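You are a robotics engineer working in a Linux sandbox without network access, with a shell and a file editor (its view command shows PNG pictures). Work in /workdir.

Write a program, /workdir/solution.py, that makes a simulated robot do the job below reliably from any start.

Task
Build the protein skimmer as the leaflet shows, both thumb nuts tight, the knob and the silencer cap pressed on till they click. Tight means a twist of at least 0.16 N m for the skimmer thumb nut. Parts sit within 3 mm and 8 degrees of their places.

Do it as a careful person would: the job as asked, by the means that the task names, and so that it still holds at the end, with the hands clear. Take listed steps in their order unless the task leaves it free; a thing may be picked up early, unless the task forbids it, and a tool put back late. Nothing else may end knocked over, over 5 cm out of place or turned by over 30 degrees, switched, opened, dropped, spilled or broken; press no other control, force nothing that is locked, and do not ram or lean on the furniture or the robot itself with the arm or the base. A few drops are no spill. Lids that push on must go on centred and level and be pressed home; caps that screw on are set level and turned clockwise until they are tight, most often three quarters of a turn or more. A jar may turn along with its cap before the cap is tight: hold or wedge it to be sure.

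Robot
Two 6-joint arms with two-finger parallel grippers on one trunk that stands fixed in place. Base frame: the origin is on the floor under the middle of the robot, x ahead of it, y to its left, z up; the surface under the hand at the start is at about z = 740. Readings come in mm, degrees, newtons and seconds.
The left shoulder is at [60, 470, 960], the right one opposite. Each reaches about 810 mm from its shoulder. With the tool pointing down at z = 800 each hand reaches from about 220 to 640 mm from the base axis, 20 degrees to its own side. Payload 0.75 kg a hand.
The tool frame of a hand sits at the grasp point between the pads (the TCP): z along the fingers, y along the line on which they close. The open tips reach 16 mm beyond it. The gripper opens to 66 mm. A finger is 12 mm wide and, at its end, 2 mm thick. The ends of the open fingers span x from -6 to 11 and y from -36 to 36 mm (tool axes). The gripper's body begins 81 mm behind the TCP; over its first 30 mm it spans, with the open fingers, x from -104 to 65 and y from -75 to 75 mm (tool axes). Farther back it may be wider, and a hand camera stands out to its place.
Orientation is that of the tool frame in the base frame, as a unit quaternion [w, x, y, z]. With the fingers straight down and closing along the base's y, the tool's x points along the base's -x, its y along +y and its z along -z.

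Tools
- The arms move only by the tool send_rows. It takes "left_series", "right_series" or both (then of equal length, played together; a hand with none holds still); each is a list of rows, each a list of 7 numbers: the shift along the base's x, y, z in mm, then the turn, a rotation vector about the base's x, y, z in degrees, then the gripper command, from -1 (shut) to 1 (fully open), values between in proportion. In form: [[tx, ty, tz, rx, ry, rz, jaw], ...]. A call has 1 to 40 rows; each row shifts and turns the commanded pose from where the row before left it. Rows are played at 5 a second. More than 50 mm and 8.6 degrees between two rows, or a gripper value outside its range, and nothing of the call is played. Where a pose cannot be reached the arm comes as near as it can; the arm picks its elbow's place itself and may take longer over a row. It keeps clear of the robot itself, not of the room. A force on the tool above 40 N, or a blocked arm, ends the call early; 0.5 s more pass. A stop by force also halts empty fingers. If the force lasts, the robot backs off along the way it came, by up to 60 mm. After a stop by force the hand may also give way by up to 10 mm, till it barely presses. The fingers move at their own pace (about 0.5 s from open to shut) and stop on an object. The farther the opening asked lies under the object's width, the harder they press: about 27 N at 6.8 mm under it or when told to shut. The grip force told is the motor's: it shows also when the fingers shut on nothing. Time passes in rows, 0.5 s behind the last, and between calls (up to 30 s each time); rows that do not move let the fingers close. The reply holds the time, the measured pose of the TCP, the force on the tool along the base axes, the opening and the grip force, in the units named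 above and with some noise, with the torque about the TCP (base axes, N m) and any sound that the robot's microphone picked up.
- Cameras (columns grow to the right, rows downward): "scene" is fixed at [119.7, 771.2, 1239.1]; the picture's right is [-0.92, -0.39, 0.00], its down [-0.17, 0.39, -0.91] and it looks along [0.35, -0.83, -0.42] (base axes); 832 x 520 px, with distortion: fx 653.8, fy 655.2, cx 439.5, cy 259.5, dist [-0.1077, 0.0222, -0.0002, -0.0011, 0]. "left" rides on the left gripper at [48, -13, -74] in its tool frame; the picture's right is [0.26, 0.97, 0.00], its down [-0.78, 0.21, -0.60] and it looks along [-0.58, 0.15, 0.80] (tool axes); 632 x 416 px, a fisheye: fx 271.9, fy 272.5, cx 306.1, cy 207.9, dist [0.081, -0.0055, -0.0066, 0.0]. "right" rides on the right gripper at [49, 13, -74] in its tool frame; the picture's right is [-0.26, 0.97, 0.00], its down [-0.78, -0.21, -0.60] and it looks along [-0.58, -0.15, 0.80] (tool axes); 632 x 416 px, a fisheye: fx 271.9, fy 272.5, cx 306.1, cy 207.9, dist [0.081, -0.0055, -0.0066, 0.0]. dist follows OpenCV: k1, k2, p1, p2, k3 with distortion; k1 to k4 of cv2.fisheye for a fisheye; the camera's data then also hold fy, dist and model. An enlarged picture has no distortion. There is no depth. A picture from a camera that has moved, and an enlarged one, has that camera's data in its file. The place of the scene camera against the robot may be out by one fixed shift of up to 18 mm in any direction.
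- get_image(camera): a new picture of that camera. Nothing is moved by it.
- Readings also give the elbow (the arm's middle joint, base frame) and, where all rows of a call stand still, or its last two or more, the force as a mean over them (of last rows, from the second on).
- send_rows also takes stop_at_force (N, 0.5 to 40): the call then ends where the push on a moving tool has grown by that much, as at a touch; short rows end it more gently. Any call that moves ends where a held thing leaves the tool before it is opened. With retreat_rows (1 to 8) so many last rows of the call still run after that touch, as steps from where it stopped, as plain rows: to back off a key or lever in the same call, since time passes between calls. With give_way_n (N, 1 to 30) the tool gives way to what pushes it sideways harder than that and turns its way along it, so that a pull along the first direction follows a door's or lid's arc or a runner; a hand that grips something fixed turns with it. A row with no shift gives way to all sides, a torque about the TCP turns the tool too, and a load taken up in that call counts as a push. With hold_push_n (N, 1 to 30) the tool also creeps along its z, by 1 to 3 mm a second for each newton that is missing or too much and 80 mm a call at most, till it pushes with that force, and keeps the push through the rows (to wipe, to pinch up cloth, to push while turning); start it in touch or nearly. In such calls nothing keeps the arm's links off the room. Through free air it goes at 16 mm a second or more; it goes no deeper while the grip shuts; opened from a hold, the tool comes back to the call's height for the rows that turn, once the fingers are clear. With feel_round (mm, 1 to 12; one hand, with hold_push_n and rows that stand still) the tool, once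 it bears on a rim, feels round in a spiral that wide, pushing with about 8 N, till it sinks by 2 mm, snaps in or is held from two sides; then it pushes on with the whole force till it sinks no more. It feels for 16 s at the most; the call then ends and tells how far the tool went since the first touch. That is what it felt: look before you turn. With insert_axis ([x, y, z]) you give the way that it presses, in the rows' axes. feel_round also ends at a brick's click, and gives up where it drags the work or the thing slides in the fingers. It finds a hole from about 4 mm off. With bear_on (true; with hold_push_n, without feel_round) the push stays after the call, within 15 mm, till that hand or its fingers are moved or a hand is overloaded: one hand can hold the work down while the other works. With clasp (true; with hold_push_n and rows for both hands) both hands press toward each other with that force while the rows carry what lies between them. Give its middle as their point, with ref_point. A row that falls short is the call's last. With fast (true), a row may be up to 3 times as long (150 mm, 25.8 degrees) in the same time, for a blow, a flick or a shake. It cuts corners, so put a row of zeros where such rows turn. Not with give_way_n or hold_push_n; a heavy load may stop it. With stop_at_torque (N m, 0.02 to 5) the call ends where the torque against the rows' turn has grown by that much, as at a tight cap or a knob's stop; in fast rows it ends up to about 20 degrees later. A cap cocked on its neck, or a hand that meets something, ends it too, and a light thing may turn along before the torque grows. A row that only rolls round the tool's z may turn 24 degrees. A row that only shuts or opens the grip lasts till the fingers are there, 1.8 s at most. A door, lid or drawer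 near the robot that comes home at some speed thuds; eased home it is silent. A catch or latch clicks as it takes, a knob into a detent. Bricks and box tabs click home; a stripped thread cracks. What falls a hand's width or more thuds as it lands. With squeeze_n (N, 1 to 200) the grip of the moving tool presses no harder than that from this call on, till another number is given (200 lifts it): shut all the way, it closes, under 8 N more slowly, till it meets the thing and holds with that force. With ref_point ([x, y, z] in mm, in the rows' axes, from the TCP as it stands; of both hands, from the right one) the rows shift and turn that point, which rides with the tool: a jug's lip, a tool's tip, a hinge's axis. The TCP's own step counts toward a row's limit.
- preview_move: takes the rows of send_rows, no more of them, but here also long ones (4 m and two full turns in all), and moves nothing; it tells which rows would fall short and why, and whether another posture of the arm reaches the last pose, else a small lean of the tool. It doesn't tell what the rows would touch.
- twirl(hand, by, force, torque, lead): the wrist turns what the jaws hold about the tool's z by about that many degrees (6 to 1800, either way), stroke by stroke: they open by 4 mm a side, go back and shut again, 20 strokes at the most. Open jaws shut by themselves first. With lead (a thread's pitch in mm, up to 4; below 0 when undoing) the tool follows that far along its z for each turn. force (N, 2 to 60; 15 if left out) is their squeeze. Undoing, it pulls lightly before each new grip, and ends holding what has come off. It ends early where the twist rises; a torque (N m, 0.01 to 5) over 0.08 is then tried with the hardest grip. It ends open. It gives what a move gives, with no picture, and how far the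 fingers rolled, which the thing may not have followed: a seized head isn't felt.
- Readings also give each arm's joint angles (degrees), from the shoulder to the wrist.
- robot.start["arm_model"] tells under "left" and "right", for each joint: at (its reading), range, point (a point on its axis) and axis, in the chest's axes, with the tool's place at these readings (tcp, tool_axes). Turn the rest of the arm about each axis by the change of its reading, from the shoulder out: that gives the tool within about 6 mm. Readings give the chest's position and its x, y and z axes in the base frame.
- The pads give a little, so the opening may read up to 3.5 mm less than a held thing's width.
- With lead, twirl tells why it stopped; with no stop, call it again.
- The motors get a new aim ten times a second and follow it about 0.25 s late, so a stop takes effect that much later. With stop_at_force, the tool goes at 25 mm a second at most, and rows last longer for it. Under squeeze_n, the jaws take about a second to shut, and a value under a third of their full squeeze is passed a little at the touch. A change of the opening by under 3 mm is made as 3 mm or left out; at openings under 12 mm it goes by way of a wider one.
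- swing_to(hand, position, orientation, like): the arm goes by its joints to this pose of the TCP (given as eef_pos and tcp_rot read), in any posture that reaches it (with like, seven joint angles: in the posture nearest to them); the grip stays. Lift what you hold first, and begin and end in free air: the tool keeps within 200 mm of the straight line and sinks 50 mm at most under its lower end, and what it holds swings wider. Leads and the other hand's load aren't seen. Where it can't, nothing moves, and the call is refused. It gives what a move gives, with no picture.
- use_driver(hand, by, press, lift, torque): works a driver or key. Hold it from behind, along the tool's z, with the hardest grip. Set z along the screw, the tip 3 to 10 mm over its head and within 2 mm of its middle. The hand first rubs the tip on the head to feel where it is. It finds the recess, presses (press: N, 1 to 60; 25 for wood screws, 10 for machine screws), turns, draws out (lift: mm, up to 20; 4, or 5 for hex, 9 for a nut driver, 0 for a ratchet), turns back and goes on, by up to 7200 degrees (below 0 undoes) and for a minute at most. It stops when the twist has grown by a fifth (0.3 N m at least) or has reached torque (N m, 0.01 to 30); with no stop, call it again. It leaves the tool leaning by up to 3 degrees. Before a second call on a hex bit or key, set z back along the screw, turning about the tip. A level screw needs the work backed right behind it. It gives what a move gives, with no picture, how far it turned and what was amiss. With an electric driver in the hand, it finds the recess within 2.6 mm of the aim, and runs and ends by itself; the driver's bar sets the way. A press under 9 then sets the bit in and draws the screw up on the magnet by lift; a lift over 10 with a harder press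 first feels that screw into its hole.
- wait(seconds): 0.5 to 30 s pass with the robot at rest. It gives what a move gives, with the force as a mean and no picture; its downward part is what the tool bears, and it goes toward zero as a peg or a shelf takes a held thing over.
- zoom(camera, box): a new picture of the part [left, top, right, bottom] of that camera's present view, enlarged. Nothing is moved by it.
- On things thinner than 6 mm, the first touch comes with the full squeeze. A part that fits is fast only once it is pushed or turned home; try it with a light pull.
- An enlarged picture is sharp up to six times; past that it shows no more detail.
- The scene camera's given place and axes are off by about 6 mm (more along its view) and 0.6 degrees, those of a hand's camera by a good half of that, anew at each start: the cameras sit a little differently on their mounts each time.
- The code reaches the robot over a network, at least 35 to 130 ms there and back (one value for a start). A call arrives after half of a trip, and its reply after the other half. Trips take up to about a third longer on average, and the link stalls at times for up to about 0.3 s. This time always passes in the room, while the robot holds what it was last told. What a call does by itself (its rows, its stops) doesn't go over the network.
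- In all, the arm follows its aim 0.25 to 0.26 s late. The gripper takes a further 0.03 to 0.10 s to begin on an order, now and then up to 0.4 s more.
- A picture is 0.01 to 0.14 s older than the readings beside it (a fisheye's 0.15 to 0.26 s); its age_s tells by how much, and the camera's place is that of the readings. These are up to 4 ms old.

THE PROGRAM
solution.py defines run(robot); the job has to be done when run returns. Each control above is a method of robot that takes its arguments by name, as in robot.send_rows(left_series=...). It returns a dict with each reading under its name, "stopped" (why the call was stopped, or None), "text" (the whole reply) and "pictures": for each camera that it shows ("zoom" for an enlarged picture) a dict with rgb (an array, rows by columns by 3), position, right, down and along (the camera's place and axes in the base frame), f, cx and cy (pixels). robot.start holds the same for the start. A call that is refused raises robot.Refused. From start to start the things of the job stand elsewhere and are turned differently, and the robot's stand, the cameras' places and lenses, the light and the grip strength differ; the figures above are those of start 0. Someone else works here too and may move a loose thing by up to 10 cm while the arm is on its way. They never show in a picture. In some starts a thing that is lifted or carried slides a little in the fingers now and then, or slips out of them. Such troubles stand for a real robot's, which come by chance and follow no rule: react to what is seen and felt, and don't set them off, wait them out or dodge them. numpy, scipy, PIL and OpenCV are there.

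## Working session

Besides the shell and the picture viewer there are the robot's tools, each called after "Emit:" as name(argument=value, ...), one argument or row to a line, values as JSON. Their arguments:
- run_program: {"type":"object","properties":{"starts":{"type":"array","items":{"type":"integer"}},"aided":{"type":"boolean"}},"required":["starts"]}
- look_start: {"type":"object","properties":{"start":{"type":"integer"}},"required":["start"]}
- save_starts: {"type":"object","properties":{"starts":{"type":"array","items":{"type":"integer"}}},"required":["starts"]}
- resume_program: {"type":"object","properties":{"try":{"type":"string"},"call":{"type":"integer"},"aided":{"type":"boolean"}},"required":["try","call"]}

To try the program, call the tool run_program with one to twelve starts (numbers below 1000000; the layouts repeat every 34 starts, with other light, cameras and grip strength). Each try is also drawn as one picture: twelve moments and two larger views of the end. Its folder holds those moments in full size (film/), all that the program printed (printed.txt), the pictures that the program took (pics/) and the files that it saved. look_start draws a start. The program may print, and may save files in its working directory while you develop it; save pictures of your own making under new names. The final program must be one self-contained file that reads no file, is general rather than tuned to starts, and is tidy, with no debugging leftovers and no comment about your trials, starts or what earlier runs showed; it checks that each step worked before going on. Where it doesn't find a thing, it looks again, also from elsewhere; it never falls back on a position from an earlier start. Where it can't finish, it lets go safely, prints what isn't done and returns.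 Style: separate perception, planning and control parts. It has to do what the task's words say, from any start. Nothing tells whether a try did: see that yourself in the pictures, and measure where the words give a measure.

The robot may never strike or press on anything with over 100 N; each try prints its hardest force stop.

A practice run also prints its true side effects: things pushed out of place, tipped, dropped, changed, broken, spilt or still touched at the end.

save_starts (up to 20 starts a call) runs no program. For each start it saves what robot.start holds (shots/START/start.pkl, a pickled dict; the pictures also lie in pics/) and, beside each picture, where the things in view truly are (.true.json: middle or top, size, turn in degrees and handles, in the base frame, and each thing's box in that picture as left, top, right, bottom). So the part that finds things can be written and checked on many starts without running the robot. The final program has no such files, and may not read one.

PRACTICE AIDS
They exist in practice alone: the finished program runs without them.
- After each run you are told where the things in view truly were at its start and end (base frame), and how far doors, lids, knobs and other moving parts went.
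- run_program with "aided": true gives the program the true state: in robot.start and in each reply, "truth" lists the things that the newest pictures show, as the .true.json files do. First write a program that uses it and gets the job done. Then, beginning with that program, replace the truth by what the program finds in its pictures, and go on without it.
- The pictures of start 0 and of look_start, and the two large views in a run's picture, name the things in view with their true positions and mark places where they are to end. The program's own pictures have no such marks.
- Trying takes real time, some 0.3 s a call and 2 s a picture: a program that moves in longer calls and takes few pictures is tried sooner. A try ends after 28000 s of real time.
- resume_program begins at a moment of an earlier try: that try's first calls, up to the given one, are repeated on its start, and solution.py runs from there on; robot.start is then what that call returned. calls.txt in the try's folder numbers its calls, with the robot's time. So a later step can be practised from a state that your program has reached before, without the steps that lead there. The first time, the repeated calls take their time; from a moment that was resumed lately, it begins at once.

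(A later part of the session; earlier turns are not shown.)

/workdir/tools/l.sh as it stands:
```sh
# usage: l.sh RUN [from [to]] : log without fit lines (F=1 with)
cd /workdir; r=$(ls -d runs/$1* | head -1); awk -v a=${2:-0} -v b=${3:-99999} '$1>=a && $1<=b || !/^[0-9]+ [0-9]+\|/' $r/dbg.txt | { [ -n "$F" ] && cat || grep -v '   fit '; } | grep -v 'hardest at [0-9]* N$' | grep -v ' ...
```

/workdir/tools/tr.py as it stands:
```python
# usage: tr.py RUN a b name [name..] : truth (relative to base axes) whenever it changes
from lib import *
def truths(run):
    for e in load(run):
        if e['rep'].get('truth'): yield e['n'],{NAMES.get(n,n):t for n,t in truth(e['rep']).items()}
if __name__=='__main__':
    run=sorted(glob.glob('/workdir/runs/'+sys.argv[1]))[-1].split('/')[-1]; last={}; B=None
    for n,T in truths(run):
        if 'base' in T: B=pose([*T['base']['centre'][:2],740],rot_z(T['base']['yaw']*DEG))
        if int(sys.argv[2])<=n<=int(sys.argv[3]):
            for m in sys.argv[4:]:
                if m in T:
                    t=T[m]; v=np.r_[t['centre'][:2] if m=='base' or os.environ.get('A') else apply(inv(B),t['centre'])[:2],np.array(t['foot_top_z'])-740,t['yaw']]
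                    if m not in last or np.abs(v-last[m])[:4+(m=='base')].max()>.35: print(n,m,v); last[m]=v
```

Emit:
run_program(
  starts=[2,3,4,5,7,9,11,12,13,14,15,16],
  aided=true,
)

```text
start 2: the program ran to its end; ended at 1983 s after 1533 calls; force stops 0; side effects: none; picture: runs/031_start2/film.png
truly, at the start (base frame, mm): skimmer base middle [423.0, 88.0, 812.0], turned 179.0 degrees; large seal middle [319.0, 308.0, 759.0], turned -77.0 degrees; skimmer pump middle [622.0, 27.0, 768.0], turned 52.0 degrees; bubble plate middle [465.0, 322.0, 746.0], turned 40.0 degrees; body tube middle [624.0, 325.0, 795.0], turned 111.0 degrees; cone plate middle [587.0, 172.0, 765.0], turned -86.0 degrees; outlet pipe middle [581.0, -107.0, 823.0], turned -91.0 degrees; air pipe middle [581.0, -157.0, 820.0], turned -91.0 degrees; air silencer middle [618.0, -306.0, 758.0], turned -5.0 degrees; silencer foam middle [440.0, -79.0, 756.0], turned -165.0 degrees; neck tube middle [489.0, -98.0, 772.0], turned 68.0 degrees; small seal middle [337.0, 230.0, 759.0], turned -77.0 degrees; collection cup middle [495.0, -332.0, 770.0], turned 146.0 degrees; cup lid middle [308.0, -137.0, 753.0], turned 81.0 degrees; skimmer thumb nut middle [542.0, -36.0, 748.0], turned -125.0 degrees; skimmer thumb nut middle [429.0, -214.0, 748.0], turned 154.0 degrees
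truly, at the end (base frame, mm): skimmer base middle [350.0, 15.0, 812.0], turned -117.0 degrees; large seal middle [341.0, 20.0, 754.0], turned -73.0 degrees; skimmer pump middle [341.0, 20.0, 780.0], turned 75.0 degrees; bubble plate middle [341.0, 19.0, 798.0], turned -14.0 degrees; body tube middle [341.0, 19.0, 812.0], turned 68.0 degrees; cone plate middle [353.0, 13.0, 892.0], turned -117.0 degrees; outlet pipe middle [361.0, -42.0, 827.0], turned -51.0 degrees; air pipe middle [404.0, 39.0, 825.0], turned -82.0 degrees; air silencer middle [405.0, 39.0, 903.0], turned 46.0 degrees; neck tube middle [341.0, 19.0, 935.0], turned 88.0 degrees; small seal middle [337.0, 21.0, 963.0], turned -130.0 degrees; collection cup middle [495.0, -332.0, 770.0], turned 146.0 degrees; cup lid middle [308.0, -137.0, 753.0], turned 81.0 degrees; skimmer thumb nut middle [372.0, 78.0, 884.0], turned -55.0 degrees; skimmer thumb nut middle [311.0, -39.0, 884.0], turned 136.0 degrees; level knob middle [361.0, -42.0, 899.0], turned 174.0 degrees
the small seal is not seen where it should be; looking again
the small seal is not seen where it should be; looking again
the small seal is not seen where it should be; looking again
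the small seal is not seen where it should be; looking again
the small seal is not seen where it should be; looking again
the small seal is not seen where it should be; looking again
the small seal is not seen where it should be; looking again
the left hand met something; looking again
the small seal is not seen where it should be; looking again
the small seal is not seen where it should be; looking again
the small seal is not seen where it should be; looking again
the small seal is not seen where it should be; looking again

start 3: the program ran to its end; ended at 1719 s after 1199 calls; force stops 0; side effects: none; picture: runs/031_start3/film.png
truly, at the start (base frame, mm): skimmer base middle [405.0, 3.0, 812.0], turned -170.0 degrees; large seal middle [278.0, 281.0, 759.0], turned -80.0 degrees; skimmer pump middle [330.0, -129.0, 768.0], turned -18.0 degrees; bubble plate middle [416.0, 174.0, 746.0], turned 84.0 degrees; body tube middle [558.0, 72.0, 795.0], turned 22.0 degrees; cone plate middle [585.0, 306.0, 765.0], turned 169.0 degrees; outlet pipe middle [556.0, -178.0, 823.0], turned -96.0 degrees; air pipe middle [550.0, -228.0, 820.0], turned -96.0 degrees; air silencer middle [461.0, -208.0, 758.0], turned 146.0 degrees; silencer foam middle [487.0, -105.0, 756.0], turned 20.0 degrees; neck tube middle [632.0, -297.0, 772.0], turned -82.0 degrees; small seal middle [292.0, 203.0, 759.0], turned -80.0 degrees; collection cup middle [392.0, -288.0, 770.0], turned -70.0 degrees; cup lid middle [301.0, -297.0, 753.0], turned -97.0 degrees; skimmer thumb nut middle [474.0, 114.0, 748.0], turned 1.0 degrees; skimmer thumb nut middle [408.0, -137.0, 748.0], turned -145.0 degrees
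truly, at the end (base frame, mm): skimmer base middle [297.0, 5.0, 812.0], turned 90.0 degrees; large seal middle [307.0, 5.0, 754.0], turned -40.0 degrees; skimmer pump middle [308.0, 5.0, 780.0], turned 148.0 degrees; bubble plate middle [308.0, 5.0, 798.0], turned 71.0 degrees; body tube middle [308.0, 5.0, 812.0], turned 9.0 degrees; cone plate middle [295.0, 5.0, 892.0], turned 91.0 degrees; outlet pipe middle [261.0, 51.0, 827.0], turned -55.0 degrees; air pipe middle [262.0, -42.0, 824.0], turned -6.0 degrees; air silencer middle [261.0, -42.0, 903.0], turned 176.0 degrees; silencer foam middle [261.0, -42.0, 917.0], turned 37.0 degrees; neck tube middle [308.0, 5.0, 935.0], turned -38.0 degrees; small seal middle [307.0, 5.0, 920.0], turned -158.0 degrees; collection cup middle [307.0, 5.0, 952.0], turned -62.0 degrees; cup lid middle [307.0, 5.0, 989.0], turned 25.0 degrees; skimmer thumb nut middle [307.0, 71.0, 884.0], turned 15.0 degrees; skimmer thumb nut middle [308.0, -61.0, 884.0], turned -147.0 degrees
the second nut is not where it was; looking again
the collection cup is not seen in the fingers; looking again
the collection cup is not seen in the fingers; looking again

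start 4: the program ran to its end; ended at 1782 s after 1270 calls; force stops 0; side effects: none; picture: runs/031_start4/film.png
truly, at the start (base frame, mm): skimmer base middle [593.0, 61.0, 812.0], turned 92.0 degrees; large seal middle [323.0, 344.0, 759.0], turned -97.0 degrees; skimmer pump middle [504.0, 401.0, 768.0], turned 90.0 degrees; bubble plate middle [416.0, 470.0, 746.0], turned -135.0 degrees; body tube middle [418.0, 144.0, 795.0], turned 92.0 degrees; cone plate middle [554.0, 273.0, 765.0], turned 15.0 degrees; outlet pipe middle [574.0, -106.0, 823.0], turned -116.0 degrees; air pipe middle [552.0, -150.0, 820.0], turned -116.0 degrees; air silencer middle [333.0, -314.0, 758.0], turned -175.0 degrees; silencer foam middle [402.0, 50.0, 756.0], turned 96.0 degrees; neck tube middle [337.0, -44.0, 772.0], turned 142.0 degrees; small seal middle [312.0, 265.0, 759.0], turned -97.0 degrees; collection cup middle [432.0, -242.0, 770.0], turned -98.0 degrees; cup lid middle [315.0, -237.0, 753.0], turned -51.0 degrees; skimmer thumb nut middle [398.0, 363.0, 748.0], turned 2.0 degrees; skimmer thumb nut middle [305.0, 189.0, 748.0], turned -110.0 degrees
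truly, at the end (base frame, mm): skimmer base middle [317.0, 19.0, 812.0], turned 97.0 degrees; large seal middle [326.0, 21.0, 754.0], turned -36.0 degrees; skimmer pump middle [327.0, 19.0, 780.0], turned 53.0 degrees; bubble plate middle [326.0, 19.0, 798.0], turned 173.0 degrees; body tube middle [327.0, 20.0, 812.0], turned 56.0 degrees; cone plate middle [314.0, 18.0, 892.0], turned 97.0 degrees; outlet pipe middle [275.0, 60.0, 827.0], turned -91.0 degrees; air pipe middle [288.0, -32.0, 825.0], turned -105.0 degrees; air silencer middle [289.0, -33.0, 903.0], turned -153.0 degrees; silencer foam middle [289.0, -33.0, 917.0], turned 52.0 degrees; neck tube middle [327.0, 19.0, 935.0], turned 148.0 degrees; small seal middle [327.0, 20.0, 920.0], turned -37.0 degrees; collection cup middle [328.0, 20.0, 952.0], turned -104.0 degrees; cup lid middle [328.0, 19.0, 989.0], turned -118.0 degrees; skimmer thumb nut middle [319.0, 86.0, 884.0], turned 5.0 degrees; skimmer thumb nut middle [335.0, -45.0, 884.0], turned -131.0 degrees
the first nut is not where it was; looking again

start 5: the program ran to its end; ended at 1673 s after 1202 calls; force stops 0; side effects: none; picture: runs/031_start5/film.png
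truly, at the start (base frame, mm): skimmer base middle [538.0, 32.0, 812.0], turned -93.0 degrees; large seal middle [412.0, 278.0, 759.0], turned -89.0 degrees; skimmer pump middle [532.0, 178.0, 768.0], turned -118.0 degrees; bubble plate middle [481.0, 431.0, 746.0], turned -10.0 degrees; body tube middle [420.0, 112.0, 795.0], turned 75.0 degrees; cone plate middle [631.0, 346.0, 765.0], turned -10.0 degrees; outlet pipe middle [587.0, -134.0, 823.0], turned -100.0 degrees; air pipe middle [578.0, -184.0, 820.0], turned -100.0 degrees; air silencer middle [646.0, -326.0, 758.0], turned 107.0 degrees; silencer foam middle [474.0, -193.0, 756.0], turned -157.0 degrees; neck tube middle [468.0, -133.0, 772.0], turned 157.0 degrees; small seal middle [413.0, 198.0, 759.0], turned -89.0 degrees; collection cup middle [434.0, -381.0, 770.0], turned 142.0 degrees; cup lid middle [344.0, -136.0, 753.0], turned 168.0 degrees; skimmer thumb nut middle [340.0, 205.0, 748.0], turned -122.0 degrees; skimmer thumb nut middle [381.0, 20.0, 748.0], turned -65.0 degrees
truly, at the end (base frame, mm): skimmer base middle [328.0, 10.0, 812.0], turned -83.0 degrees; large seal middle [318.0, 9.0, 754.0], turned 144.0 degrees; skimmer pump middle [319.0, 8.0, 780.0], turned 98.0 degrees; bubble plate middle [319.0, 7.0, 798.0], turned -64.0 degrees; body tube middle [318.0, 9.0, 812.0], turned 69.0 degrees; cone plate middle [332.0, 11.0, 892.0], turned -83.0 degrees; outlet pipe middle [370.0, -31.0, 827.0], turned -85.0 degrees; air pipe middle [358.0, 60.0, 825.0], turned -65.0 degrees; air silencer middle [357.0, 60.0, 903.0], turned 161.0 degrees; silencer foam middle [356.0, 60.0, 917.0], turned -164.0 degrees; neck tube middle [319.0, 9.0, 935.0], turned -178.0 degrees; small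 seal middle [318.0, 10.0, 920.0], turned -53.0 degrees; collection cup middle [319.0, 9.0, 952.0], turned 167.0 degrees; cup lid middle [319.0, 8.0, 989.0], turned 177.0 degrees; skimmer thumb nut middle [310.0, 74.0, 884.0], turned -88.0 degrees; skimmer thumb nut middle [327.0, -57.0, 884.0], turned -126.0 degrees

start 7: the program ran to its end; ended at 1724 s after 1207 calls; force stops 0; side effects: none; picture: runs/031_start7/film.png
truly, at the start (base frame, mm): skimmer base middle [451.0, 8.0, 812.0], turned -97.0 degrees; large seal middle [325.0, 286.0, 759.0], turned -88.0 degrees; skimmer pump middle [410.0, 181.0, 768.0], turned 5.0 degrees; bubble plate middle [331.0, 86.0, 746.0], turned 104.0 degrees; body tube middle [443.0, 426.0, 795.0], turned 170.0 degrees; cone plate middle [549.0, 246.0, 765.0], turned 117.0 degrees; outlet pipe middle [594.0, -172.0, 823.0], turned -97.0 degrees; air pipe middle [588.0, -222.0, 820.0], turned -97.0 degrees; air silencer middle [656.0, -123.0, 758.0], turned -104.0 degrees; silencer foam middle [314.0, -184.0, 756.0], turned -159.0 degrees; neck tube middle [572.0, -53.0, 772.0], turned 89.0 degrees; small seal middle [327.0, 207.0, 759.0], turned -88.0 degrees; collection cup middle [526.0, -409.0, 770.0], turned 95.0 degrees; cup lid middle [585.0, 44.0, 753.0], turned -107.0 degrees; skimmer thumb nut middle [347.0, -23.0, 748.0], turned -11.0 degrees; skimmer thumb nut middle [453.0, -287.0, 748.0], turned -24.0 degrees
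truly, at the end (base frame, mm): skimmer base middle [335.0, -8.0, 812.0], turned -95.0 degrees; large seal middle [326.0, -6.0, 754.0], turned -49.0 degrees; skimmer pump middle [325.0, -7.0, 780.0], turned -15.0 degrees; bubble plate middle [325.0, -7.0, 798.0], turned 103.0 degrees; body tube middle [325.0, -7.0, 812.0], turned 134.0 degrees; cone plate middle [339.0, -8.0, 892.0], turned -95.0 degrees; outlet pipe middle [367.0, -57.0, 827.0], turned -79.0 degrees; air pipe middle [376.0, 35.0, 825.0], turned -59.0 degrees; air silencer middle [377.0, 34.0, 903.0], turned -79.0 degrees; silencer foam middle [376.0, 34.0, 917.0], turned 147.0 degrees; neck tube middle [325.0, -6.0, 935.0], turned 99.0 degrees; small seal middle [325.0, -6.0, 920.0], turned -21.0 degrees; collection cup middle [325.0, -6.0, 952.0], turned 150.0 degrees; cup lid middle [325.0, -5.0, 989.0], turned -127.0 degrees; skimmer thumb nut middle [331.0, 59.0, 884.0], turned -87.0 degrees; skimmer thumb nut middle [320.0, -73.0, 884.0], turned -78.0 degrees
the knob is not where it was; looking again

start 9: the program ran to its end; ended at 1764 s after 1201 calls; force stops 0; side effects: none; picture: runs/031_start9/film.png
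truly, at the start (base frame, mm): skimmer base middle [477.0, -28.0, 812.0], turned -178.0 degrees; large seal middle [318.0, 155.0, 759.0], turned -91.0 degrees; skimmer pump middle [423.0, 82.0, 768.0], turned 164.0 degrees; bubble plate middle [292.0, 278.0, 746.0], turned -6.0 degrees; body tube middle [468.0, 395.0, 795.0], turned 25.0 degrees; cone plate middle [541.0, 205.0, 765.0], turned -78.0 degrees; outlet pipe middle [595.0, -201.0, 823.0], turned -87.0 degrees; air pipe middle [598.0, -251.0, 820.0], turned -87.0 degrees; air silencer middle [434.0, -267.0, 758.0], turned -112.0 degrees; silencer foam middle [500.0, -187.0, 756.0], turned -88.0 degrees; neck tube middle [451.0, -188.0, 772.0], turned -7.0 degrees; small seal middle [317.0, 75.0, 759.0], turned -91.0 degrees; collection cup middle [479.0, -380.0, 770.0], turned -67.0 degrees; cup lid middle [596.0, -431.0, 753.0], turned -158.0 degrees; skimmer thumb nut middle [427.0, 175.0, 748.0], turned -170.0 degrees; skimmer thumb nut middle [345.0, -135.0, 748.0], turned 19.0 degrees
truly, at the end (base frame, mm): skimmer base middle [322.0, -70.0, 812.0], turned -89.0 degrees; large seal middle [311.0, -70.0, 754.0], turned -91.0 degrees; skimmer pump middle [311.0, -69.0, 780.0], turned -165.0 degrees; bubble plate middle [311.0, -69.0, 798.0], turned -127.0 degrees; body tube middle [312.0, -70.0, 812.0], turned -50.0 degrees; cone plate middle [324.0, -69.0, 892.0], turned -89.0 degrees; outlet pipe middle [358.0, -115.0, 827.0], turned -70.0 degrees; air pipe middle [356.0, -23.0, 825.0], turned -65.0 degrees; air silencer middle [355.0, -23.0, 903.0], turned -29.0 degrees; neck tube middle [311.0, -68.0, 935.0], turned 39.0 degrees; small seal middle [311.0, -69.0, 920.0], turned -16.0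 degrees; collection cup middle [311.0, -68.0, 952.0], turned -20.0 degrees; cup lid middle [311.0, -67.0, 989.0], turned -98.0 degrees; skimmer thumb nut middle [311.0, -4.0, 884.0], turned -146.0 degrees; skimmer thumb nut middle [312.0, -136.0, 884.0], turned -29.0 degrees; level knob middle [358.0, -115.0, 899.0], turned -142.0 degrees
the left arm finds no free way back; looking again
the pump is not where it was; looking again

start 11: the program ran to its end; ended at 2075 s after 1306 calls; force stops 0; side effects: none; picture: runs/031_start11/film.png
truly, at the start (base frame, mm): skimmer base middle [402.0, -51.0, 812.0], turned 89.0 degrees; large seal middle [340.0, 182.0, 759.0], turned -91.0 degrees; skimmer pump middle [426.0, 163.0, 768.0], turned 7.0 degrees; bubble plate middle [582.0, 59.0, 746.0], turned 68.0 degrees; body tube middle [333.0, 357.0, 795.0], turned 63.0 degrees; cone plate middle [615.0, 275.0, 765.0], turned -26.0 degrees; outlet pipe middle [542.0, -196.0, 823.0], turned -89.0 degrees; air pipe middle [543.0, -246.0, 820.0], turned -89.0 degrees; air silencer middle [632.0, -262.0, 758.0], turned -33.0 degrees; silencer foam middle [712.0, -352.0, 756.0], turned 12.0 degrees; neck tube middle [412.0, -182.0, 772.0], turned -68.0 degrees; small seal middle [338.0, 102.0, 759.0], turned -91.0 degrees; collection cup middle [480.0, -395.0, 770.0], turned 13.0 degrees; cup lid middle [544.0, -76.0, 753.0], turned -122.0 degrees; skimmer thumb nut middle [468.0, 104.0, 748.0], turned -131.0 degrees; skimmer thumb nut middle [657.0, -96.0, 748.0], turned -65.0 degrees
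truly, at the end (base frame, mm): skimmer base middle [323.0, -50.0, 812.0], turned -93.0 degrees; large seal middle [313.0, -49.0, 754.0], turned -49.0 degrees; skimmer pump middle [312.0, -50.0, 780.0], turned -30.0 degrees; bubble plate middle [313.0, -50.0, 798.0], turned 82.0 degrees; body tube middle [313.0, -50.0, 812.0], turned 17.0 degrees; cone plate middle [327.0, -51.0, 892.0], turned -93.0 degrees; outlet pipe middle [357.0, -98.0, 827.0], turned -56.0 degrees; air pipe middle [361.0, -7.0, 825.0], turned -73.0 degrees; air silencer middle [361.0, -7.0, 903.0], turned 10.0 degrees; silencer foam middle [361.0, -8.0, 917.0], turned 30.0 degrees; neck tube middle [313.0, -51.0, 935.0], turned -59.0 degrees; small seal middle [530.0, -54.0, 752.0], turned -79.0 degrees; collection cup middle [480.0, -395.0, 770.0], turned 13.0 degrees; cup lid middle [544.0, -76.0, 753.0], turned -122.0 degrees; skimmer thumb nut middle [316.0, 16.0, 884.0], turned -110.0 degrees; level knob middle [357.0, -98.0, 899.0], turned 29.0 degrees
the pump is not where it was; looking again
the small seal is not seen where it should be; looking again
no hand can carry the small seal; looking again
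no hand can carry the small seal; looking again
no hand can carry the small seal; looking again
no hand can carry the small seal; looking again
no hand can carry the small seal; looking again
no hand can carry the small seal; looking again
no hand can carry the small seal; looking again
no hand can carry the small seal; looking again
no hand can carry the small seal; looking again
no hand can carry the small seal; looking again
no hand can carry the small seal; looking again

start 12: the program ran to its end; ended at 688 s after 489 calls; force stops 0; side effects: none; picture: runs/031_start12/film.png
truly, at the start (base frame, mm): skimmer base middle [469.0, 65.0, 812.0], turned -2.0 degrees; large seal middle [315.0, 354.0, 759.0], turned -95.0 degrees; skimmer pump middle [415.0, 377.0, 768.0], turned -162.0 degrees; bubble plate middle [558.0, 518.0, 746.0], turned -124.0 degrees; body tube middle [414.0, 190.0, 795.0], turned -159.0 degrees; cone plate middle [583.0, 339.0, 765.0], turned -113.0 degrees; outlet pipe middle [592.0, -55.0, 823.0], turned -90.0 degrees; air pipe middle [591.0, -105.0, 820.0], turned -90.0 degrees; air silencer middle [561.0, -189.0, 766.0], turned -179.0 degrees; silencer foam middle [305.0, 40.0, 756.0], turned -39.0 degrees; neck tube middle [517.0, -60.0, 772.0], turned 6.0 degrees; small seal middle [307.0, 275.0, 759.0], turned -95.0 degrees; collection cup middle [479.0, -142.0, 770.0], turned 61.0 degrees; cup lid middle [339.0, -206.0, 753.0], turned 130.0 degrees; skimmer thumb nut middle [397.0, -73.0, 748.0], turned 77.0 degrees; skimmer thumb nut middle [291.0, 94.0, 748.0], turned -117.0 degrees
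truly, at the end (base frame, mm): skimmer base middle [364.0, -1.0, 812.0], turned -120.0 degrees; large seal middle [361.0, 2.0, 762.0], turned -61.0 degrees; skimmer pump middle [415.0, 377.0, 768.0], turned -162.0 degrees; bubble plate middle [558.0, 518.0, 746.0], turned -124.0 degrees; body tube middle [414.0, 190.0, 795.0], turned -159.0 degrees; cone plate middle [583.0, 339.0, 765.0], turned -113.0 degrees; outlet pipe middle [592.0, -55.0, 823.0], turned -90.0 degrees; air pipe middle [591.0, -105.0, 820.0], turned -90.0 degrees; air silencer middle [561.0, -189.0, 766.0], turned -179.0 degrees; silencer foam middle [472.0, -239.0, 756.0], turned -52.0 degrees; neck tube middle [517.0, -60.0, 772.0], turned 6.0 degrees; small seal middle [307.0, 275.0, 759.0], turned -95.0 degrees; collection cup middle [479.0, -142.0, 770.0], turned 61.0 degrees; cup lid middle [339.0, -206.0, 753.0], turned 130.0 degrees; skimmer thumb nut middle [469.0, -317.0, 748.0], turned 48.0 degrees; skimmer thumb nut middle [291.0, 94.0, 748.0], turned -117.0 degrees
the large seal is not seen where it should be; looking again
the left hand met something; looking again
the large seal is not seen where it should be; looking again
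the left hand met something; looking again
the large seal is not seen where it should be; looking again
the left hand met something; looking again
the large seal is not seen where it should be; looking again
the left hand met something; looking again
the large seal is not seen where it should be; looking again

start 13: the program ran to its end; ended at 1745 s after 1201 calls; force stops 0; side effects: none; picture: runs/031_start13/film.png
truly, at the start (base frame, mm): skimmer base middle [462.0, 39.0, 812.0], turned -100.0 degrees; large seal middle [380.0, 298.0, 759.0], turned -70.0 degrees; skimmer pump middle [555.0, 188.0, 768.0], turned -48.0 degrees; bubble plate middle [623.0, 53.0, 746.0], turned 170.0 degrees; body tube middle [319.0, 55.0, 795.0], turned 123.0 degrees; cone plate middle [582.0, 343.0, 765.0], turned 69.0 degrees; outlet pipe middle [525.0, -216.0, 823.0], turned -68.0 degrees; air pipe middle [544.0, -262.0, 820.0], turned -68.0 degrees; air silencer middle [577.0, -106.0, 758.0], turned 174.0 degrees; silencer foam middle [630.0, -45.0, 756.0], turned -24.0 degrees; neck tube middle [362.0, -283.0, 772.0], turned 35.0 degrees; small seal middle [408.0, 222.0, 759.0], turned -70.0 degrees; collection cup middle [428.0, -259.0, 770.0], turned 6.0 degrees; cup lid middle [345.0, -203.0, 753.0], turned -83.0 degrees; skimmer thumb nut middle [326.0, -69.0, 748.0], turned -23.0 degrees; skimmer thumb nut middle [434.0, -142.0, 748.0], turned -47.0 degrees
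truly, at the end (base frame, mm): skimmer base middle [320.0, 20.0, 812.0], turned -92.0 degrees; large seal middle [310.0, 20.0, 754.0], turned -44.0 degrees; skimmer pump middle [310.0, 20.0, 780.0], turned -154.0 degrees; bubble plate middle [310.0, 20.0, 798.0], turned 32.0 degrees; body tube middle [310.0, 20.0, 812.0], turned 121.0 degrees; cone plate middle [322.0, 20.0, 892.0], turned -92.0 degrees; outlet pipe middle [355.0, -27.0, 827.0], turned -54.0 degrees; air pipe middle [357.0, 64.0, 825.0], turned -32.0 degrees; air silencer middle [356.0, 65.0, 903.0], turned -167.0 degrees; silencer foam middle [356.0, 65.0, 917.0], turned 22.0 degrees; neck tube middle [309.0, 20.0, 935.0], turned 17.0 degrees; small seal middle [309.0, 21.0, 920.0], turned -75.0 degrees; collection cup middle [309.0, 20.0, 952.0], turned -9.0 degrees; cup lid middle [309.0, 20.0, 989.0], turned -114.0 degrees; skimmer thumb nut middle [308.0, -46.0, 884.0], turned -133.0 degrees; skimmer thumb nut middle [312.0, 86.0, 884.0], turned -42.0 degrees
the pump is not where it was; looking again

start 14: the program ran to its end; ended at 2096 s after 1618 calls; force stops 0; side effects: none; picture: runs/031_start14/film.png
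truly, at the start (base frame, mm): skimmer base middle [450.0, 48.0, 812.0], turned 93.0 degrees; large seal middle [317.0, 287.0, 759.0], turned -79.0 degrees; skimmer pump middle [586.0, -63.0, 768.0], turned -138.0 degrees; bubble plate middle [438.0, 210.0, 746.0], turned 34.0 degrees; body tube middle [440.0, 349.0, 795.0], turned -101.0 degrees; cone plate middle [592.0, 221.0, 765.0], turned -84.0 degrees; outlet pipe middle [568.0, -151.0, 823.0], turned -85.0 degrees; air pipe middle [572.0, -201.0, 820.0], turned -85.0 degrees; air silencer middle [654.0, -232.0, 758.0], turned 118.0 degrees; silencer foam middle [309.0, 138.0, 756.0], turned 102.0 degrees; neck tube middle [449.0, -114.0, 772.0], turned 103.0 degrees; small seal middle [332.0, 208.0, 759.0], turned -79.0 degrees; collection cup middle [367.0, -422.0, 770.0], turned 92.0 degrees; cup lid middle [428.0, -206.0, 753.0], turned -74.0 degrees; skimmer thumb nut middle [595.0, 87.0, 748.0], turned 58.0 degrees; skimmer thumb nut middle [328.0, -208.0, 748.0], turned 173.0 degrees
truly, at the end (base frame, mm): skimmer base middle [349.0, -16.0, 812.0], turned -68.0 degrees; large seal middle [339.0, -19.0, 754.0], turned -5.0 degrees; skimmer pump middle [340.0, -20.0, 780.0], turned -123.0 degrees; bubble plate middle [340.0, -20.0, 798.0], turned 26.0 degrees; body tube middle [340.0, -19.0, 812.0], turned -157.0 degrees; cone plate middle [352.0, -14.0, 892.0], turned -68.0 degrees; outlet pipe middle [399.0, -44.0, 827.0], turned -64.0 degrees; air pipe middle [366.0, 41.0, 825.0], turned -47.0 degrees; air silencer middle [367.0, 41.0, 903.0], turned 176.0 degrees; silencer foam middle [368.0, 41.0, 917.0], turned 109.0 degrees; neck tube middle [349.0, -12.0, 941.0], turned 56.0 degrees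; small seal middle [360.0, -3.0, 966.0], turned 2.0 degrees; collection cup middle [367.0, -422.0, 770.0], turned 92.0 degrees; cup lid middle [428.0, -206.0, 753.0], turned -74.0 degrees; skimmer thumb nut middle [314.0, 42.0, 884.0], turned -80.0 degrees; skimmer thumb nut middle [365.0, -80.0, 884.0], turned 132.0 degrees
stopped in row 5 (left hand): the held thing left the tool; the commanded pose is now the measured one; looking again
the left hand met something; looking again
the small seal is not seen where it should be; looking again
the right hand met something; looking again
the small seal is not seen where it should be; looking again
the right hand met something; looking again
the small seal is not seen where it should be; looking again
the right hand met something; looking again
the small seal is not seen where it should be; looking again
the small seal is not seen where it should be; looking again
the right hand met something; looking again
the small seal is not seen where it should be; looking again
not found: small seal; looking again

start 15: the program ran to its end; ended at 1852 s after 1323 calls; force stops 0; side effects: none; picture: runs/031_start15/film.png
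truly, at the start (base frame, mm): skimmer base middle [460.0, -82.0, 812.0], turned -92.0 degrees; large seal middle [321.0, 148.0, 759.0], turned -82.0 degrees; skimmer pump middle [430.0, 55.0, 768.0], turned -23.0 degrees; bubble plate middle [422.0, 156.0, 746.0], turned 170.0 degrees; body tube middle [317.0, 283.0, 795.0], turned 34.0 degrees; cone plate middle [550.0, 156.0, 765.0], turned -85.0 degrees; outlet pipe middle [567.0, -284.0, 823.0], turned -81.0 degrees; air pipe middle [575.0, -334.0, 820.0], turned -81.0 degrees; air silencer middle [429.0, -265.0, 758.0], turned -116.0 degrees; silencer foam middle [283.0, -187.0, 756.0], turned 162.0 degrees; neck tube middle [339.0, -74.0, 772.0], turned 154.0 degrees; small seal middle [332.0, 69.0, 759.0], turned -82.0 degrees; collection cup middle [423.0, -484.0, 770.0], turned -135.0 degrees; cup lid middle [364.0, -375.0, 753.0], turned -85.0 degrees; skimmer thumb nut middle [605.0, -121.0, 748.0], turned 97.0 degrees; skimmer thumb nut middle [587.0, -38.0, 748.0], turned -177.0 degrees
truly, at the end (base frame, mm): skimmer base middle [322.0, -80.0, 812.0], turned -88.0 degrees; large seal middle [312.0, -82.0, 754.0], turned -90.0 degrees; skimmer pump middle [311.0, -80.0, 780.0], turned -51.0 degrees; bubble plate middle [311.0, -80.0, 798.0], turned 157.0 degrees; body tube middle [313.0, -80.0, 812.0], turned 50.0 degrees; cone plate middle [325.0, -79.0, 892.0], turned -88.0 degrees; outlet pipe middle [359.0, -125.0, 827.0], turned -111.0 degrees; air pipe middle [357.0, -32.0, 825.0], turned -44.0 degrees; air silencer middle [357.0, -31.0, 903.0], turned 96.0 degrees; silencer foam middle [357.0, -31.0, 917.0], turned -136.0 degrees; neck tube middle [311.0, -79.0, 935.0], turned 155.0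 degrees; small seal middle [311.0, -80.0, 920.0], turned -17.0 degrees; collection cup middle [311.0, -78.0, 952.0], turned -74.0 degrees; cup lid middle [311.0, -78.0, 989.0], turned -39.0 degrees; skimmer thumb nut middle [314.0, -147.0, 884.0], turned 93.0 degrees; skimmer thumb nut middle [310.0, -15.0, 884.0], turned 158.0 degrees
the silencer is not where it was; looking again
the foam does not go in; looking again

start 16: the program ran to its end; ended at 1737 s after 1241 calls; force stops 0; side effects: none; picture: runs/031_start16/film.png
truly, at the start (base frame, mm): skimmer base middle [489.0, 31.0, 812.0], turned -179.0 degrees; large seal middle [338.0, 288.0, 759.0], turned -92.0 degrees; skimmer pump middle [491.0, 251.0, 768.0], turned -143.0 degrees; bubble plate middle [442.0, 358.0, 746.0], turned 138.0 degrees; body tube middle [327.0, 65.0, 795.0], turned -158.0 degrees; cone plate middle [593.0, 253.0, 765.0], turned -94.0 degrees; outlet pipe middle [598.0, -182.0, 823.0], turned -90.0 degrees; air pipe middle [598.0, -232.0, 820.0], turned -90.0 degrees; air silencer middle [533.0, -251.0, 758.0], turned 3.0 degrees; silencer foam middle [360.0, -316.0, 756.0], turned 88.0 degrees; neck tube middle [472.0, -293.0, 772.0], turned -46.0 degrees; small seal middle [335.0, 208.0, 759.0], turned -92.0 degrees; collection cup middle [459.0, -213.0, 770.0], turned 14.0 degrees; cup lid middle [365.0, -220.0, 753.0], turned -35.0 degrees; skimmer thumb nut middle [537.0, -70.0, 748.0], turned -34.0 degrees; skimmer thumb nut middle [444.0, 159.0, 748.0], turned -140.0 degrees
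truly, at the end (base frame, mm): skimmer base middle [319.0, 4.0, 812.0], turned -92.0 degrees; large seal middle [309.0, 5.0, 754.0], turned -43.0 degrees; skimmer pump middle [309.0, 4.0, 780.0], turned -174.0 degrees; bubble plate middle [309.0, 3.0, 798.0], turned 75.0 degrees; body tube middle [309.0, 3.0, 812.0], turned -161.0 degrees; cone plate middle [321.0, 3.0, 892.0], turned -92.0 degrees; outlet pipe middle [353.0, -43.0, 827.0], turned -55.0 degrees; air pipe middle [356.0, 48.0, 825.0], turned -71.0 degrees; air silencer middle [355.0, 46.0, 903.0], turned 0.0 degrees; silencer foam middle [355.0, 46.0, 917.0], turned 167.0 degrees; neck tube middle [308.0, 4.0, 935.0], turned -18.0 degrees; small seal middle [308.0, 5.0, 920.0], turned -25.0 degrees; collection cup middle [307.0, 4.0, 952.0], turned 43.0 degrees; cup lid middle [307.0, 4.0, 989.0], turned -67.0 degrees; skimmer thumb nut middle [307.0, -62.0, 884.0], turned -91.0 degrees; skimmer thumb nut middle [311.0, 70.0, 884.0], turned -121.0 degrees
stopped in row 1 (right hand): the held thing left the tool; the commanded pose is now the measured one; looking again
```

```bash
cd /workdir; for k in 2 3 4 5 7 9 11 12 13 14 15 16; do echo "== $k"; python3 tools/sum.py 031_start$k | grep -E 'seal|<' | cut -c1-330; grep INSPECT runs/031_start$k/dbg.txt | sed 's/[a-z]* \([a-z]* \)\([0-9]\)/\1\2/g' | cut -c1-420; done
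```

```text
== 2
126 0 large seal: l0/2.0 F3(1.3 +9.5 t0) P(1.2 +9.2 t0 to10.2) P(1.1 +8.9 t0 to11.1) P(1.3 +8.5 t3 to7.4) P(1.3 +8.4 t2 to10.5) P(1.3 +8.7 t4 to7.4) P(1.2 +8.3 t2 to10.4) P(1.0 +8.3 t2 to10.3) P(0.7 +0.1 t0 to1.2)
1263 14 small seal: l0/3.1 <1348 small seal is not seen where it should be> <1365 small seal is not seen where it should be> <1381 small seal is not seen where it should be> <1397 small seal is not seen where it should be> <1413 small seal is not seen where it should be> <1429 small seal is not seen where it should be> <1445 sma
== 3
107 0 large seal: l0/2.0 F1(0.8 +9.2 t0) P(0.5 +0.1 t0 to-0.5)
462 6 second nut: l0/0.2 <465 second nut is not where it was> l0/0.2 F1(0.3 +5.9 t0) twists [0.33 0.16 0.12 0.25] 23.8
1016 14 small seal: l0/3.1 F1(1.2 +49.0 t2) P(0.8 +0.5 t2 to-0.2)
1075 15 collection cup: r10/0.2 <1086 collection cup is not seen in fingers> <1094 collection cup is not seen in fingers> F1(0.6 +0.5 t0)
1183 end: <1193 ALL DONE>
1193 1709| INSPECT seal 0.2/0.3/1pump 0.7/-0.1/1 plate 0.6/0.5/1 tube 1.4/-2.8/1 plate 0.5/0.2/0 nut 0.2/0.3/0 nut 0.2/0.5/0 pipe 0.1/0.5/0 pipe 0.2/-0.1/1silencer 0.7/-0.4/0knob 0.1/0.4/1foam 0.9/0.2/0 cap 0.1/0.1/0 tube 0.9/0.6/0 seal 0.8/0.5/1 cup 1.2/0.4/1 lid 0.3/-0.4/0
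== 4
151 0 large seal: l0/2.0 F1(1.3 +9.6 t0) P(1.0 +0.3 t0 to-0.8)
368 5 first nut: l35/2.9 <371 first nut is not where it was> l35/3.1 r0/0.4 F1(0.3 +6.4 t0) twists [0.14 0.49 0.27] 23.9
1101 14 small seal: l0/3.1 F1(0.6 +48.4 t0) P(1.1 -0.3 t0 to0.5)
1254 end: <1264 ALL DONE>
1264 1772| INSPECT seal 1.5/0.6/3pump 0.7/0.3/0 plate 0.3/0.4/0 tube 0.2/0.1/0 plate 0.6/0.3/0 nut 0.2/0.3/0 nut 0.2/0.7/0 pipe 0.3/0.5/1 pipe 0.1/0.3/0silencer 0.4/-0.2/0knob 0.4/0.2/1foam 0.6/0.1/0 cap 0.1/0.0/0 tube 1.3/0.7/1 seal 1.1/-0.3/1 cup 2.0/0.2/1 lid 0.4/-0.3/0
== 5
162 0 large seal: l0/2.5 F1(1.4 +9.8 t0) P(1.0 +0.1 t0 to0.4)
1041 14 small seal: l0/3.2 F1(1.2 +48.9 t0) P(1.1 +0.4 t2 to1.0)
1186 end: <1196 ALL DONE>
1196 1664| INSPECT seal 1.3/0.0/1pump 0.5/0.2/2 plate 0.9/1.0/2 tube 1.3/-1.8/2 plate 1.0/0.5/0 nut 0.2/0.6/1 nut 0.4/0.5/0 pipe 0.2/0.4/0 pipe 1.0/1.2/1silencer 0.8/-0.0/0knob 0.8/-0.7/2foam 0.7/0.2/0 cap 0.2/0.1/0 tube 1.2/0.6/1 seal 1.1/0.4/2 cup 0.7/0.5/2 lid 0.4/-0.4/0
== 7
145 0 large seal: l0/2.0 F1(1.5 +9.0 t1) P(1.0 +0.1 t0 to0.9)
849 10 knob: r0/0.1 <852 knob is not where it was> r0/0.1 *snap F1(0.6 +0.9 t0)
1038 14 small seal: l0/3.4 F1(1.2 +48.3 t1) P(0.8 +0.2 t1 to-0.3)
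1191 end: <1201 ALL DONE>
1201 1714| INSPECT seal 0.9/0.2/1pump 1.0/0.3/1 plate 0.3/0.4/1 tube 0.7/-0.1/0 plate 0.6/0.4/0 nut 0.1/0.4/0 nut 0.3/0.5/0 pipe 0.2/0.2/1 pipe 0.2/-0.1/0silencer 1.1/-0.1/0knob 0.2/0.6/2foam 0.9/0.3/1 cap 0.1/0.3/0 tube 0.5/0.3/0 seal 0.9/-0.4/2 cup 0.6/0.8/0 lid 0.3/-0.4/0
== 9
124 0 large seal: l10/2.7 F1(1.4 +9.3 t0) <156 left arm finds no free way back> P(0.9 -0.0 t0 to-0.5)
189 1 pump: l10/1.1 <193 pump is not where it was> r10/1.0 F1(0.3 +0.1 t0)
1015 14 small seal: l20/5.2 F1(0.6 +48.3 t1) P(0.3 -0.4 t0 to-0.6)
1185 end: <1195 ALL DONE>
1195 1754| INSPECT seal 1.0/-0.1/1pump 0.1/-0.3/1 plate 0.1/0.4/1 tube 0.3/0.2/0 plate 1.5/0.3/0 nut 0.2/0.3/0 nut 0.3/0.3/1 pipe 0.3/0.1/1 pipe 0.2/0.0/0silencer 0.5/0.1/1knob 1.5/0.3/1foam 0.9/0.2/0 cap 0.0/0.1/0 tube 1.2/0.6/1 seal 0.3/-0.4/0 cup 0.7/0.3/1 lid 0.1/-0.3/0
== 11
123 0 large seal: l0/2.0 F1(1.7 +9.2 t1) P(1.0 +0.1 t0 to1.5)
178 1 pump: l0/0.6 <181 pump is not where it was> l0/0.6 F1(0.7 +0.4 t0)
1035 14 small seal: l20/4.8 *thud <1117 small seal is not seen where it should be> <1140 no hand can carry small seal> <1156 no hand can carry small seal> <1172 no hand can carry small seal> <1188 no hand can carry small seal> <1204 no hand can carry small seal> <1220 no hand can carry small seal> <1236 no hand can carry small s
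== 12
145 0 large seal: l0/2.1 F2(2.7 +6.8 t14) <213 large seal is not seen where it should be> <234 left hand met something> <268 large seal is not seen where it should be> <289 left hand met something> P(3.0 +7.9 t12 to11.2) <355 large seal is not seen where it should be> <376 left hand met something> P(3.9 +4.0 t13 to-3.5) <427 lar
== 13
142 0 large seal: l0/2.0 F1(0.9 +9.5 t0) P(0.4 -0.0 t0 to-0.3)
196 1 pump: l0/0.5 <199 pump is not where it was> l0/0.6 F1(0.5 +0.2 t0)
1049 14 small seal: l0/3.1 F1(0.5 +47.9 t0) P(1.0 -0.4 t0 to-0.3)
1185 end: <1195 ALL DONE>
1195 1735| INSPECT seal 1.2/-1.9/1pump 0.7/0.0/1 plate 0.2/0.5/1 tube 0.3/0.5/0 plate 0.9/0.3/0 nut 0.3/0.4/1 nut 0.1/0.2/0 pipe 0.1/0.0/1 pipe 0.3/-0.1/0silencer 0.5/0.1/0knob 1.2/0.3/1foam 1.0/0.1/0 cap 0.1/0.1/0 tube 0.6/0.5/1 seal 1.0/-0.4/0 cup 0.3/0.6/1 lid 0.4/-0.5/0
== 14
149 0 large seal: l0/2.3 F1(1.4 +9.7 t0) P(0.1 +0.2 t0 to1.1)
246 2 bubble plate: l0/0.1 <273 in fit: pump is not seen where it should be> F1(2.7 +4.5 t1) P(0.9 +0.4 t1 to1.4)
345 4 cone plate: l10/0.1 <360 stopped in row 5 (left hand): held thing left tool> l10/0.1 F1(1.0 +0.5 t1)
706 7 air pipe: r20/1.3 F2(3.9 +6.8 t2) <777 left hand met something> P(0.2 +1.2 t0 to5.7) P(0.2 +0.4 t0 to1.3)
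1192 14 small seal: l10/4.3 F2(0.7 +46.2 t15) <1260 small seal is not seen where it should be> <1278 right hand met something> <1312 small seal is not seen where it should be> <1330 right hand met something> <1363 small seal is not seen where it should be> <1381 right hand met something> <1412 small seal is not seen where it sho
== 15
150 0 large seal: l10/2.7 F3(1.0 +8.7 t1) P(0.9 +0.1 t0 to-1.4)
841 9 silencer: r0/0.0 <844 silencer is not where it was> r-10/0.7 F1(0.9 +0.3 t0)
958 11 foam: r0/0.7 <1041 in fit: foam does not go in> <1041 foam does not go in> F15(0.9 +0.3 t0)
1168 14 small seal: l20/5.4 F1(1.2 +48.5 t0) P(1.1 -0.1 t0 to-1.8)
1307 end: <1317 ALL DONE>
1317 1842| INSPECT seal 0.9/0.1/1pump 0.8/0.2/1 plate 0.2/0.4/1 tube 0.5/0.5/0 plate 0.8/0.5/0 nut 0.2/0.5/0 nut 0.1/0.5/0 pipe 0.4/-0.0/1 pipe 0.6/-0.3/0silencer 0.4/0.7/1knob 1.8/0.5/1foam 0.9/0.3/0 cap 0.1/0.0/1 tube 0.7/0.3/1 seal 1.1/-0.1/0 cup 1.2/0.6/1 lid 0.2/-0.3/0
== 16
143 0 large seal: l0/2.0 F1(0.4 +9.2 t0) P(0.8 +0.1 t0 to-0.1)
932 11 foam: r20/2.1 <941 stopped in row 1 (right hand): held thing left tool> F1(0.7 +0.1 t0)
1072 14 small seal: l0/3.2 F1(0.1 +48.9 t0) P(0.5 +0.1 t0 to0.3)
1225 end: <1235 ALL DONE>
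1235 1727| INSPECT seal 0.9/-0.2/2pump 0.5/0.3/1 plate 0.4/0.4/1 tube 0.9/0.1/0 plate 1.0/0.3/0 nut 0.2/0.4/1 nut 0.1/0.4/0 pipe 0.2/-0.0/1 pipe 1.1/-0.1/0silencer 1.0/0.3/1knob 0.0/0.6/1foam 0.7/0.1/0 cap 0.1/0.1/1 tube 0.4/0.5/1 seal 0.6/-0.2/1 cup 0.6/0.4/0 lid 0.4/-0.4/0
```

```bash
cd /workdir; sh tools/l.sh 031_start2 1263 1350 | grep -v aligned | cut -c1-90 | cut -d' ' -f1,3-; python3 tools/tr.py 031_start2 1276 1350 'small seal' | awk 'NR%3==0' | cut -c1-70; echo; sh tools/l.sh 031_start11 1035 1120 | grep -v aligned | cut -c1-90 | cut -d' ' -f1,3-
```

```text
1263 FITTED neck tube [ 0.31 -0.38 0.15] tilt 0.5 True
1263 CHECKPOINT 14 small seal
1263 pick small seal left lean 0 cost 3.1
1268 at [-0.26 0.61 -0.09 0.22 0. -0.04]
1269 width 4.2
1278 measured [-1.82 0.56 63.79] tilt 0.7 F [-6.1 9.9 -3.9]
1282 landed [ 0.36 -0.1 49.25] [ 4.5 -6.6 11.2]
1283 pushed 1 [ 0.2 0.03 49.26] [-7.6 12.9 1. ]
1284 pushed 6 [ 0.23 0.15 48.92] [-1.6 1.5 11.2]
1287 measured [-1.28 -0.6 49.32] tilt 0.3 F [-0.9 1.1 11.9]
1289 landed [ 0.98 0.1 49.9 ] [ 7.3 -13. 3.8]
1290 pushed 1 [ 1.12 -1.09 49.34] [-1.7 0.9 6.9]
1293 measured [-1.12 -0.55 49.36] tilt 0.2 F [-1.7 1.1 8. ]
1295 landed [ 0.09 0.06 49.98] [ 9.6 -13.5 3.1]
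1296 pushed 1 [ 0.83 -0.83 49.55] [ 0. -0.8 1.4]
1298 landed [ 1.31 -0.03 49.65] [ 7.2 -12.4 2. ]
1301 measured [-0.51 -0.57 49.49] tilt 0.3 F [ 7.1 -12.6 3. ]
1303 landed [ 2.72 0.01 49.53] [ 8.5 -14.2 3.2]
1308 landed [ 2.14 0.03 49.11] [ 2.4 -1.6 3.1]
1311 measured [ 0.57 -0.17 49.59] tilt 0.2 F [ 3.6 -4.4 4.8]
1313 landed [ 2.35 0.52 49.77] [ 8.8 -13.4 3.5]
1317 landed [ 2.57 0.7 49.91] [ 7.5 -12. 6.6]
1320 measured [ 1.65 0.28 49.79] tilt 1.1 F [ 6.4 -11.5 5.5]
1325 landed [ 2.53 0.21 48.97] [ 4.4 -6.1 10.6]
1328 measured [ 0.45 -0.6 49.58] tilt 0.3 F [ 4. -6.8 10.5]
1333 landed [ 2.69 0.29 50.06] [ 7.4 -14.3 3.5]
1336 measured [ 1.02 -0.39 49.51] tilt 0.3 F [ 7.8 -12.6 4.2]
1338 landed [ 3. -0.14 49.74] [ 3.5 -4.4 -0.9]
1340 landed [ 3.2 0.41 48.43] [ 3.5 -5. 7.5]
1343 measured [ 1.37 -0.63 48.78] tilt 3.1 F [ 3.6 -4.8 6.2]
1348 TROUBLE the small seal is not seen where it should be
1280 small seal [  -2.19   -6.72  229.    234.   -146.  ]
1284 small seal [  -2.17   -8.96  226.    231.   -146.  ]
1290 small seal [  -1.71   -9.85  226.    232.   -146.  ]
1296 small seal [  -1.26  -10.74  226.    232.   -146.  ]
1302 small seal [   0.08  -11.18  228.    234.   -145.  ]
1305 small seal [   0.52   -9.84  230.    236.   -145.  ]
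1308 small seal [   0.98  -10.73  226.    232.   -145.  ]
1314 small seal [   0.98  -10.73  232.    237.   -145.  ]
1317 small seal [   0.98  -10.73  226.    233.   -145.  ]
1322 small seal [   0.08  -11.18  226.    232.   -145.  ]
1325 small seal [   0.08  -11.18  226.    232.   -145.  ]
1331 small seal [  -0.35  -12.53  228.    233.   -145.  ]
1337 small seal [   0.98  -10.73  230.    235.   -145.  ]
1340 small seal [   0.98  -10.73  225.    233.   -144.  ]

1035 FITTED neck tube [ 0.35 -0.45 0.12] tilt 0.6 True
1035 CHECKPOINT 14 small seal
1035 pick small seal left lean 20 cost 4.8
1043 at [ 0.31 -0.01 0.16 -0.11 -0.06 -0.16]
1044 width 4.2
1052 measured [-0.25 2.71 66.3 ] tilt 0.4 F [ 2.4 -3.8 -1.2]
1055 landed [ 0.83 -0.37 48.3 ] [ 3.2 -4.7 5.5]
1058 measured [ 1.46 1.67 48.56] tilt 3.5 F [ 2.2 -5.2 5.1]
1060 landed [ 0.16 0.11 50.94] [ 5.7 -10.9 3.8]
1061 pushed 1 [ 0.3 0.43 50.05] [-6.8 12.9 -1.3]
1062 pushed 6 [ 0.74 0.53 48.3 ] [ 5.6 -11.2 11.1]
1065 measured [ 0.77 1.74 48.19] tilt 3.0 F [ 6.5 -10.6 11.9]
1067 landed [-0.34 0.31 50.84] [ 6.6 -13.6 2.9]
1068 pushed 1 [-0.38 0.24 50.47] [ 1.9 -1.7 5.5]
1069 pushed 6 [-0.5 0.6 50.2] [-2.9 9.3 4.1]
1073 landed [ 0.04 -1.87 51.45] [ 6.7 -14.5 4.7]
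1074 pushed 1 [-0.35 -1.71 51.5 ] [-5.3 9.8 -0.5]
1075 pushed 6 [-0.24 -1.67 50.96] [ 5.8 -10.6 13.9]
1078 measured [ 0.05 -1.25 49.81] tilt 1.1 F [ 5.3 -9.5 13.3]
1081 landed [-0.42 -1.49 50.12] [ 6. -11.4 7.6]
1085 landed [-1.57 -0.19 50.09] [ 8. -14.8 4.2]
1086 pushed 1 [-1.17 -0.19 49.57] [ 4.3 -5.7 8.3]
1087 pushed 6 [-1.94 -0.09 49.44] [ 1.2 -1.8 9.9]
1090 measured [-2.18 1.38 49.21] tilt 0.3 F [-1.7 6.9 7.1]
1094 landed [-0.75 2.17 49.55] [ 5.5 -11.7 3.9]
1095 pushed 1 [-0.32 1.78 48.5 ] [-1.5 3.6 3.2]
1098 measured [-0.51 3.39 48.69] tilt 3.1 F [-1.8 1.9 3.5]
1101 landed [ 0.42 1.1 49.25] [ 2.4 -4.7 6. ]
1102 pushed 1 [ 0.08 0.64 49.06] [ 4.9 -9. 5.9]
1105 measured [-0.4 2.37 49.26] tilt 0.9 F [ 4.2 -8.6 5.7]
1108 landed [-0.23 0.9 49.38] [ 4.3 -9.4 2. ]
1109 pushed 1 [ 0.19 0.26 47.89] [ 3.5 -9. 8.8]
1112 measured [ 0.54 1.73 48.55] tilt 1.2 F [ 2.2 -5.5 8.7]
1115 TEXT wait heard: thud
1117 TROUBLE the small seal is not seen where it should be
```

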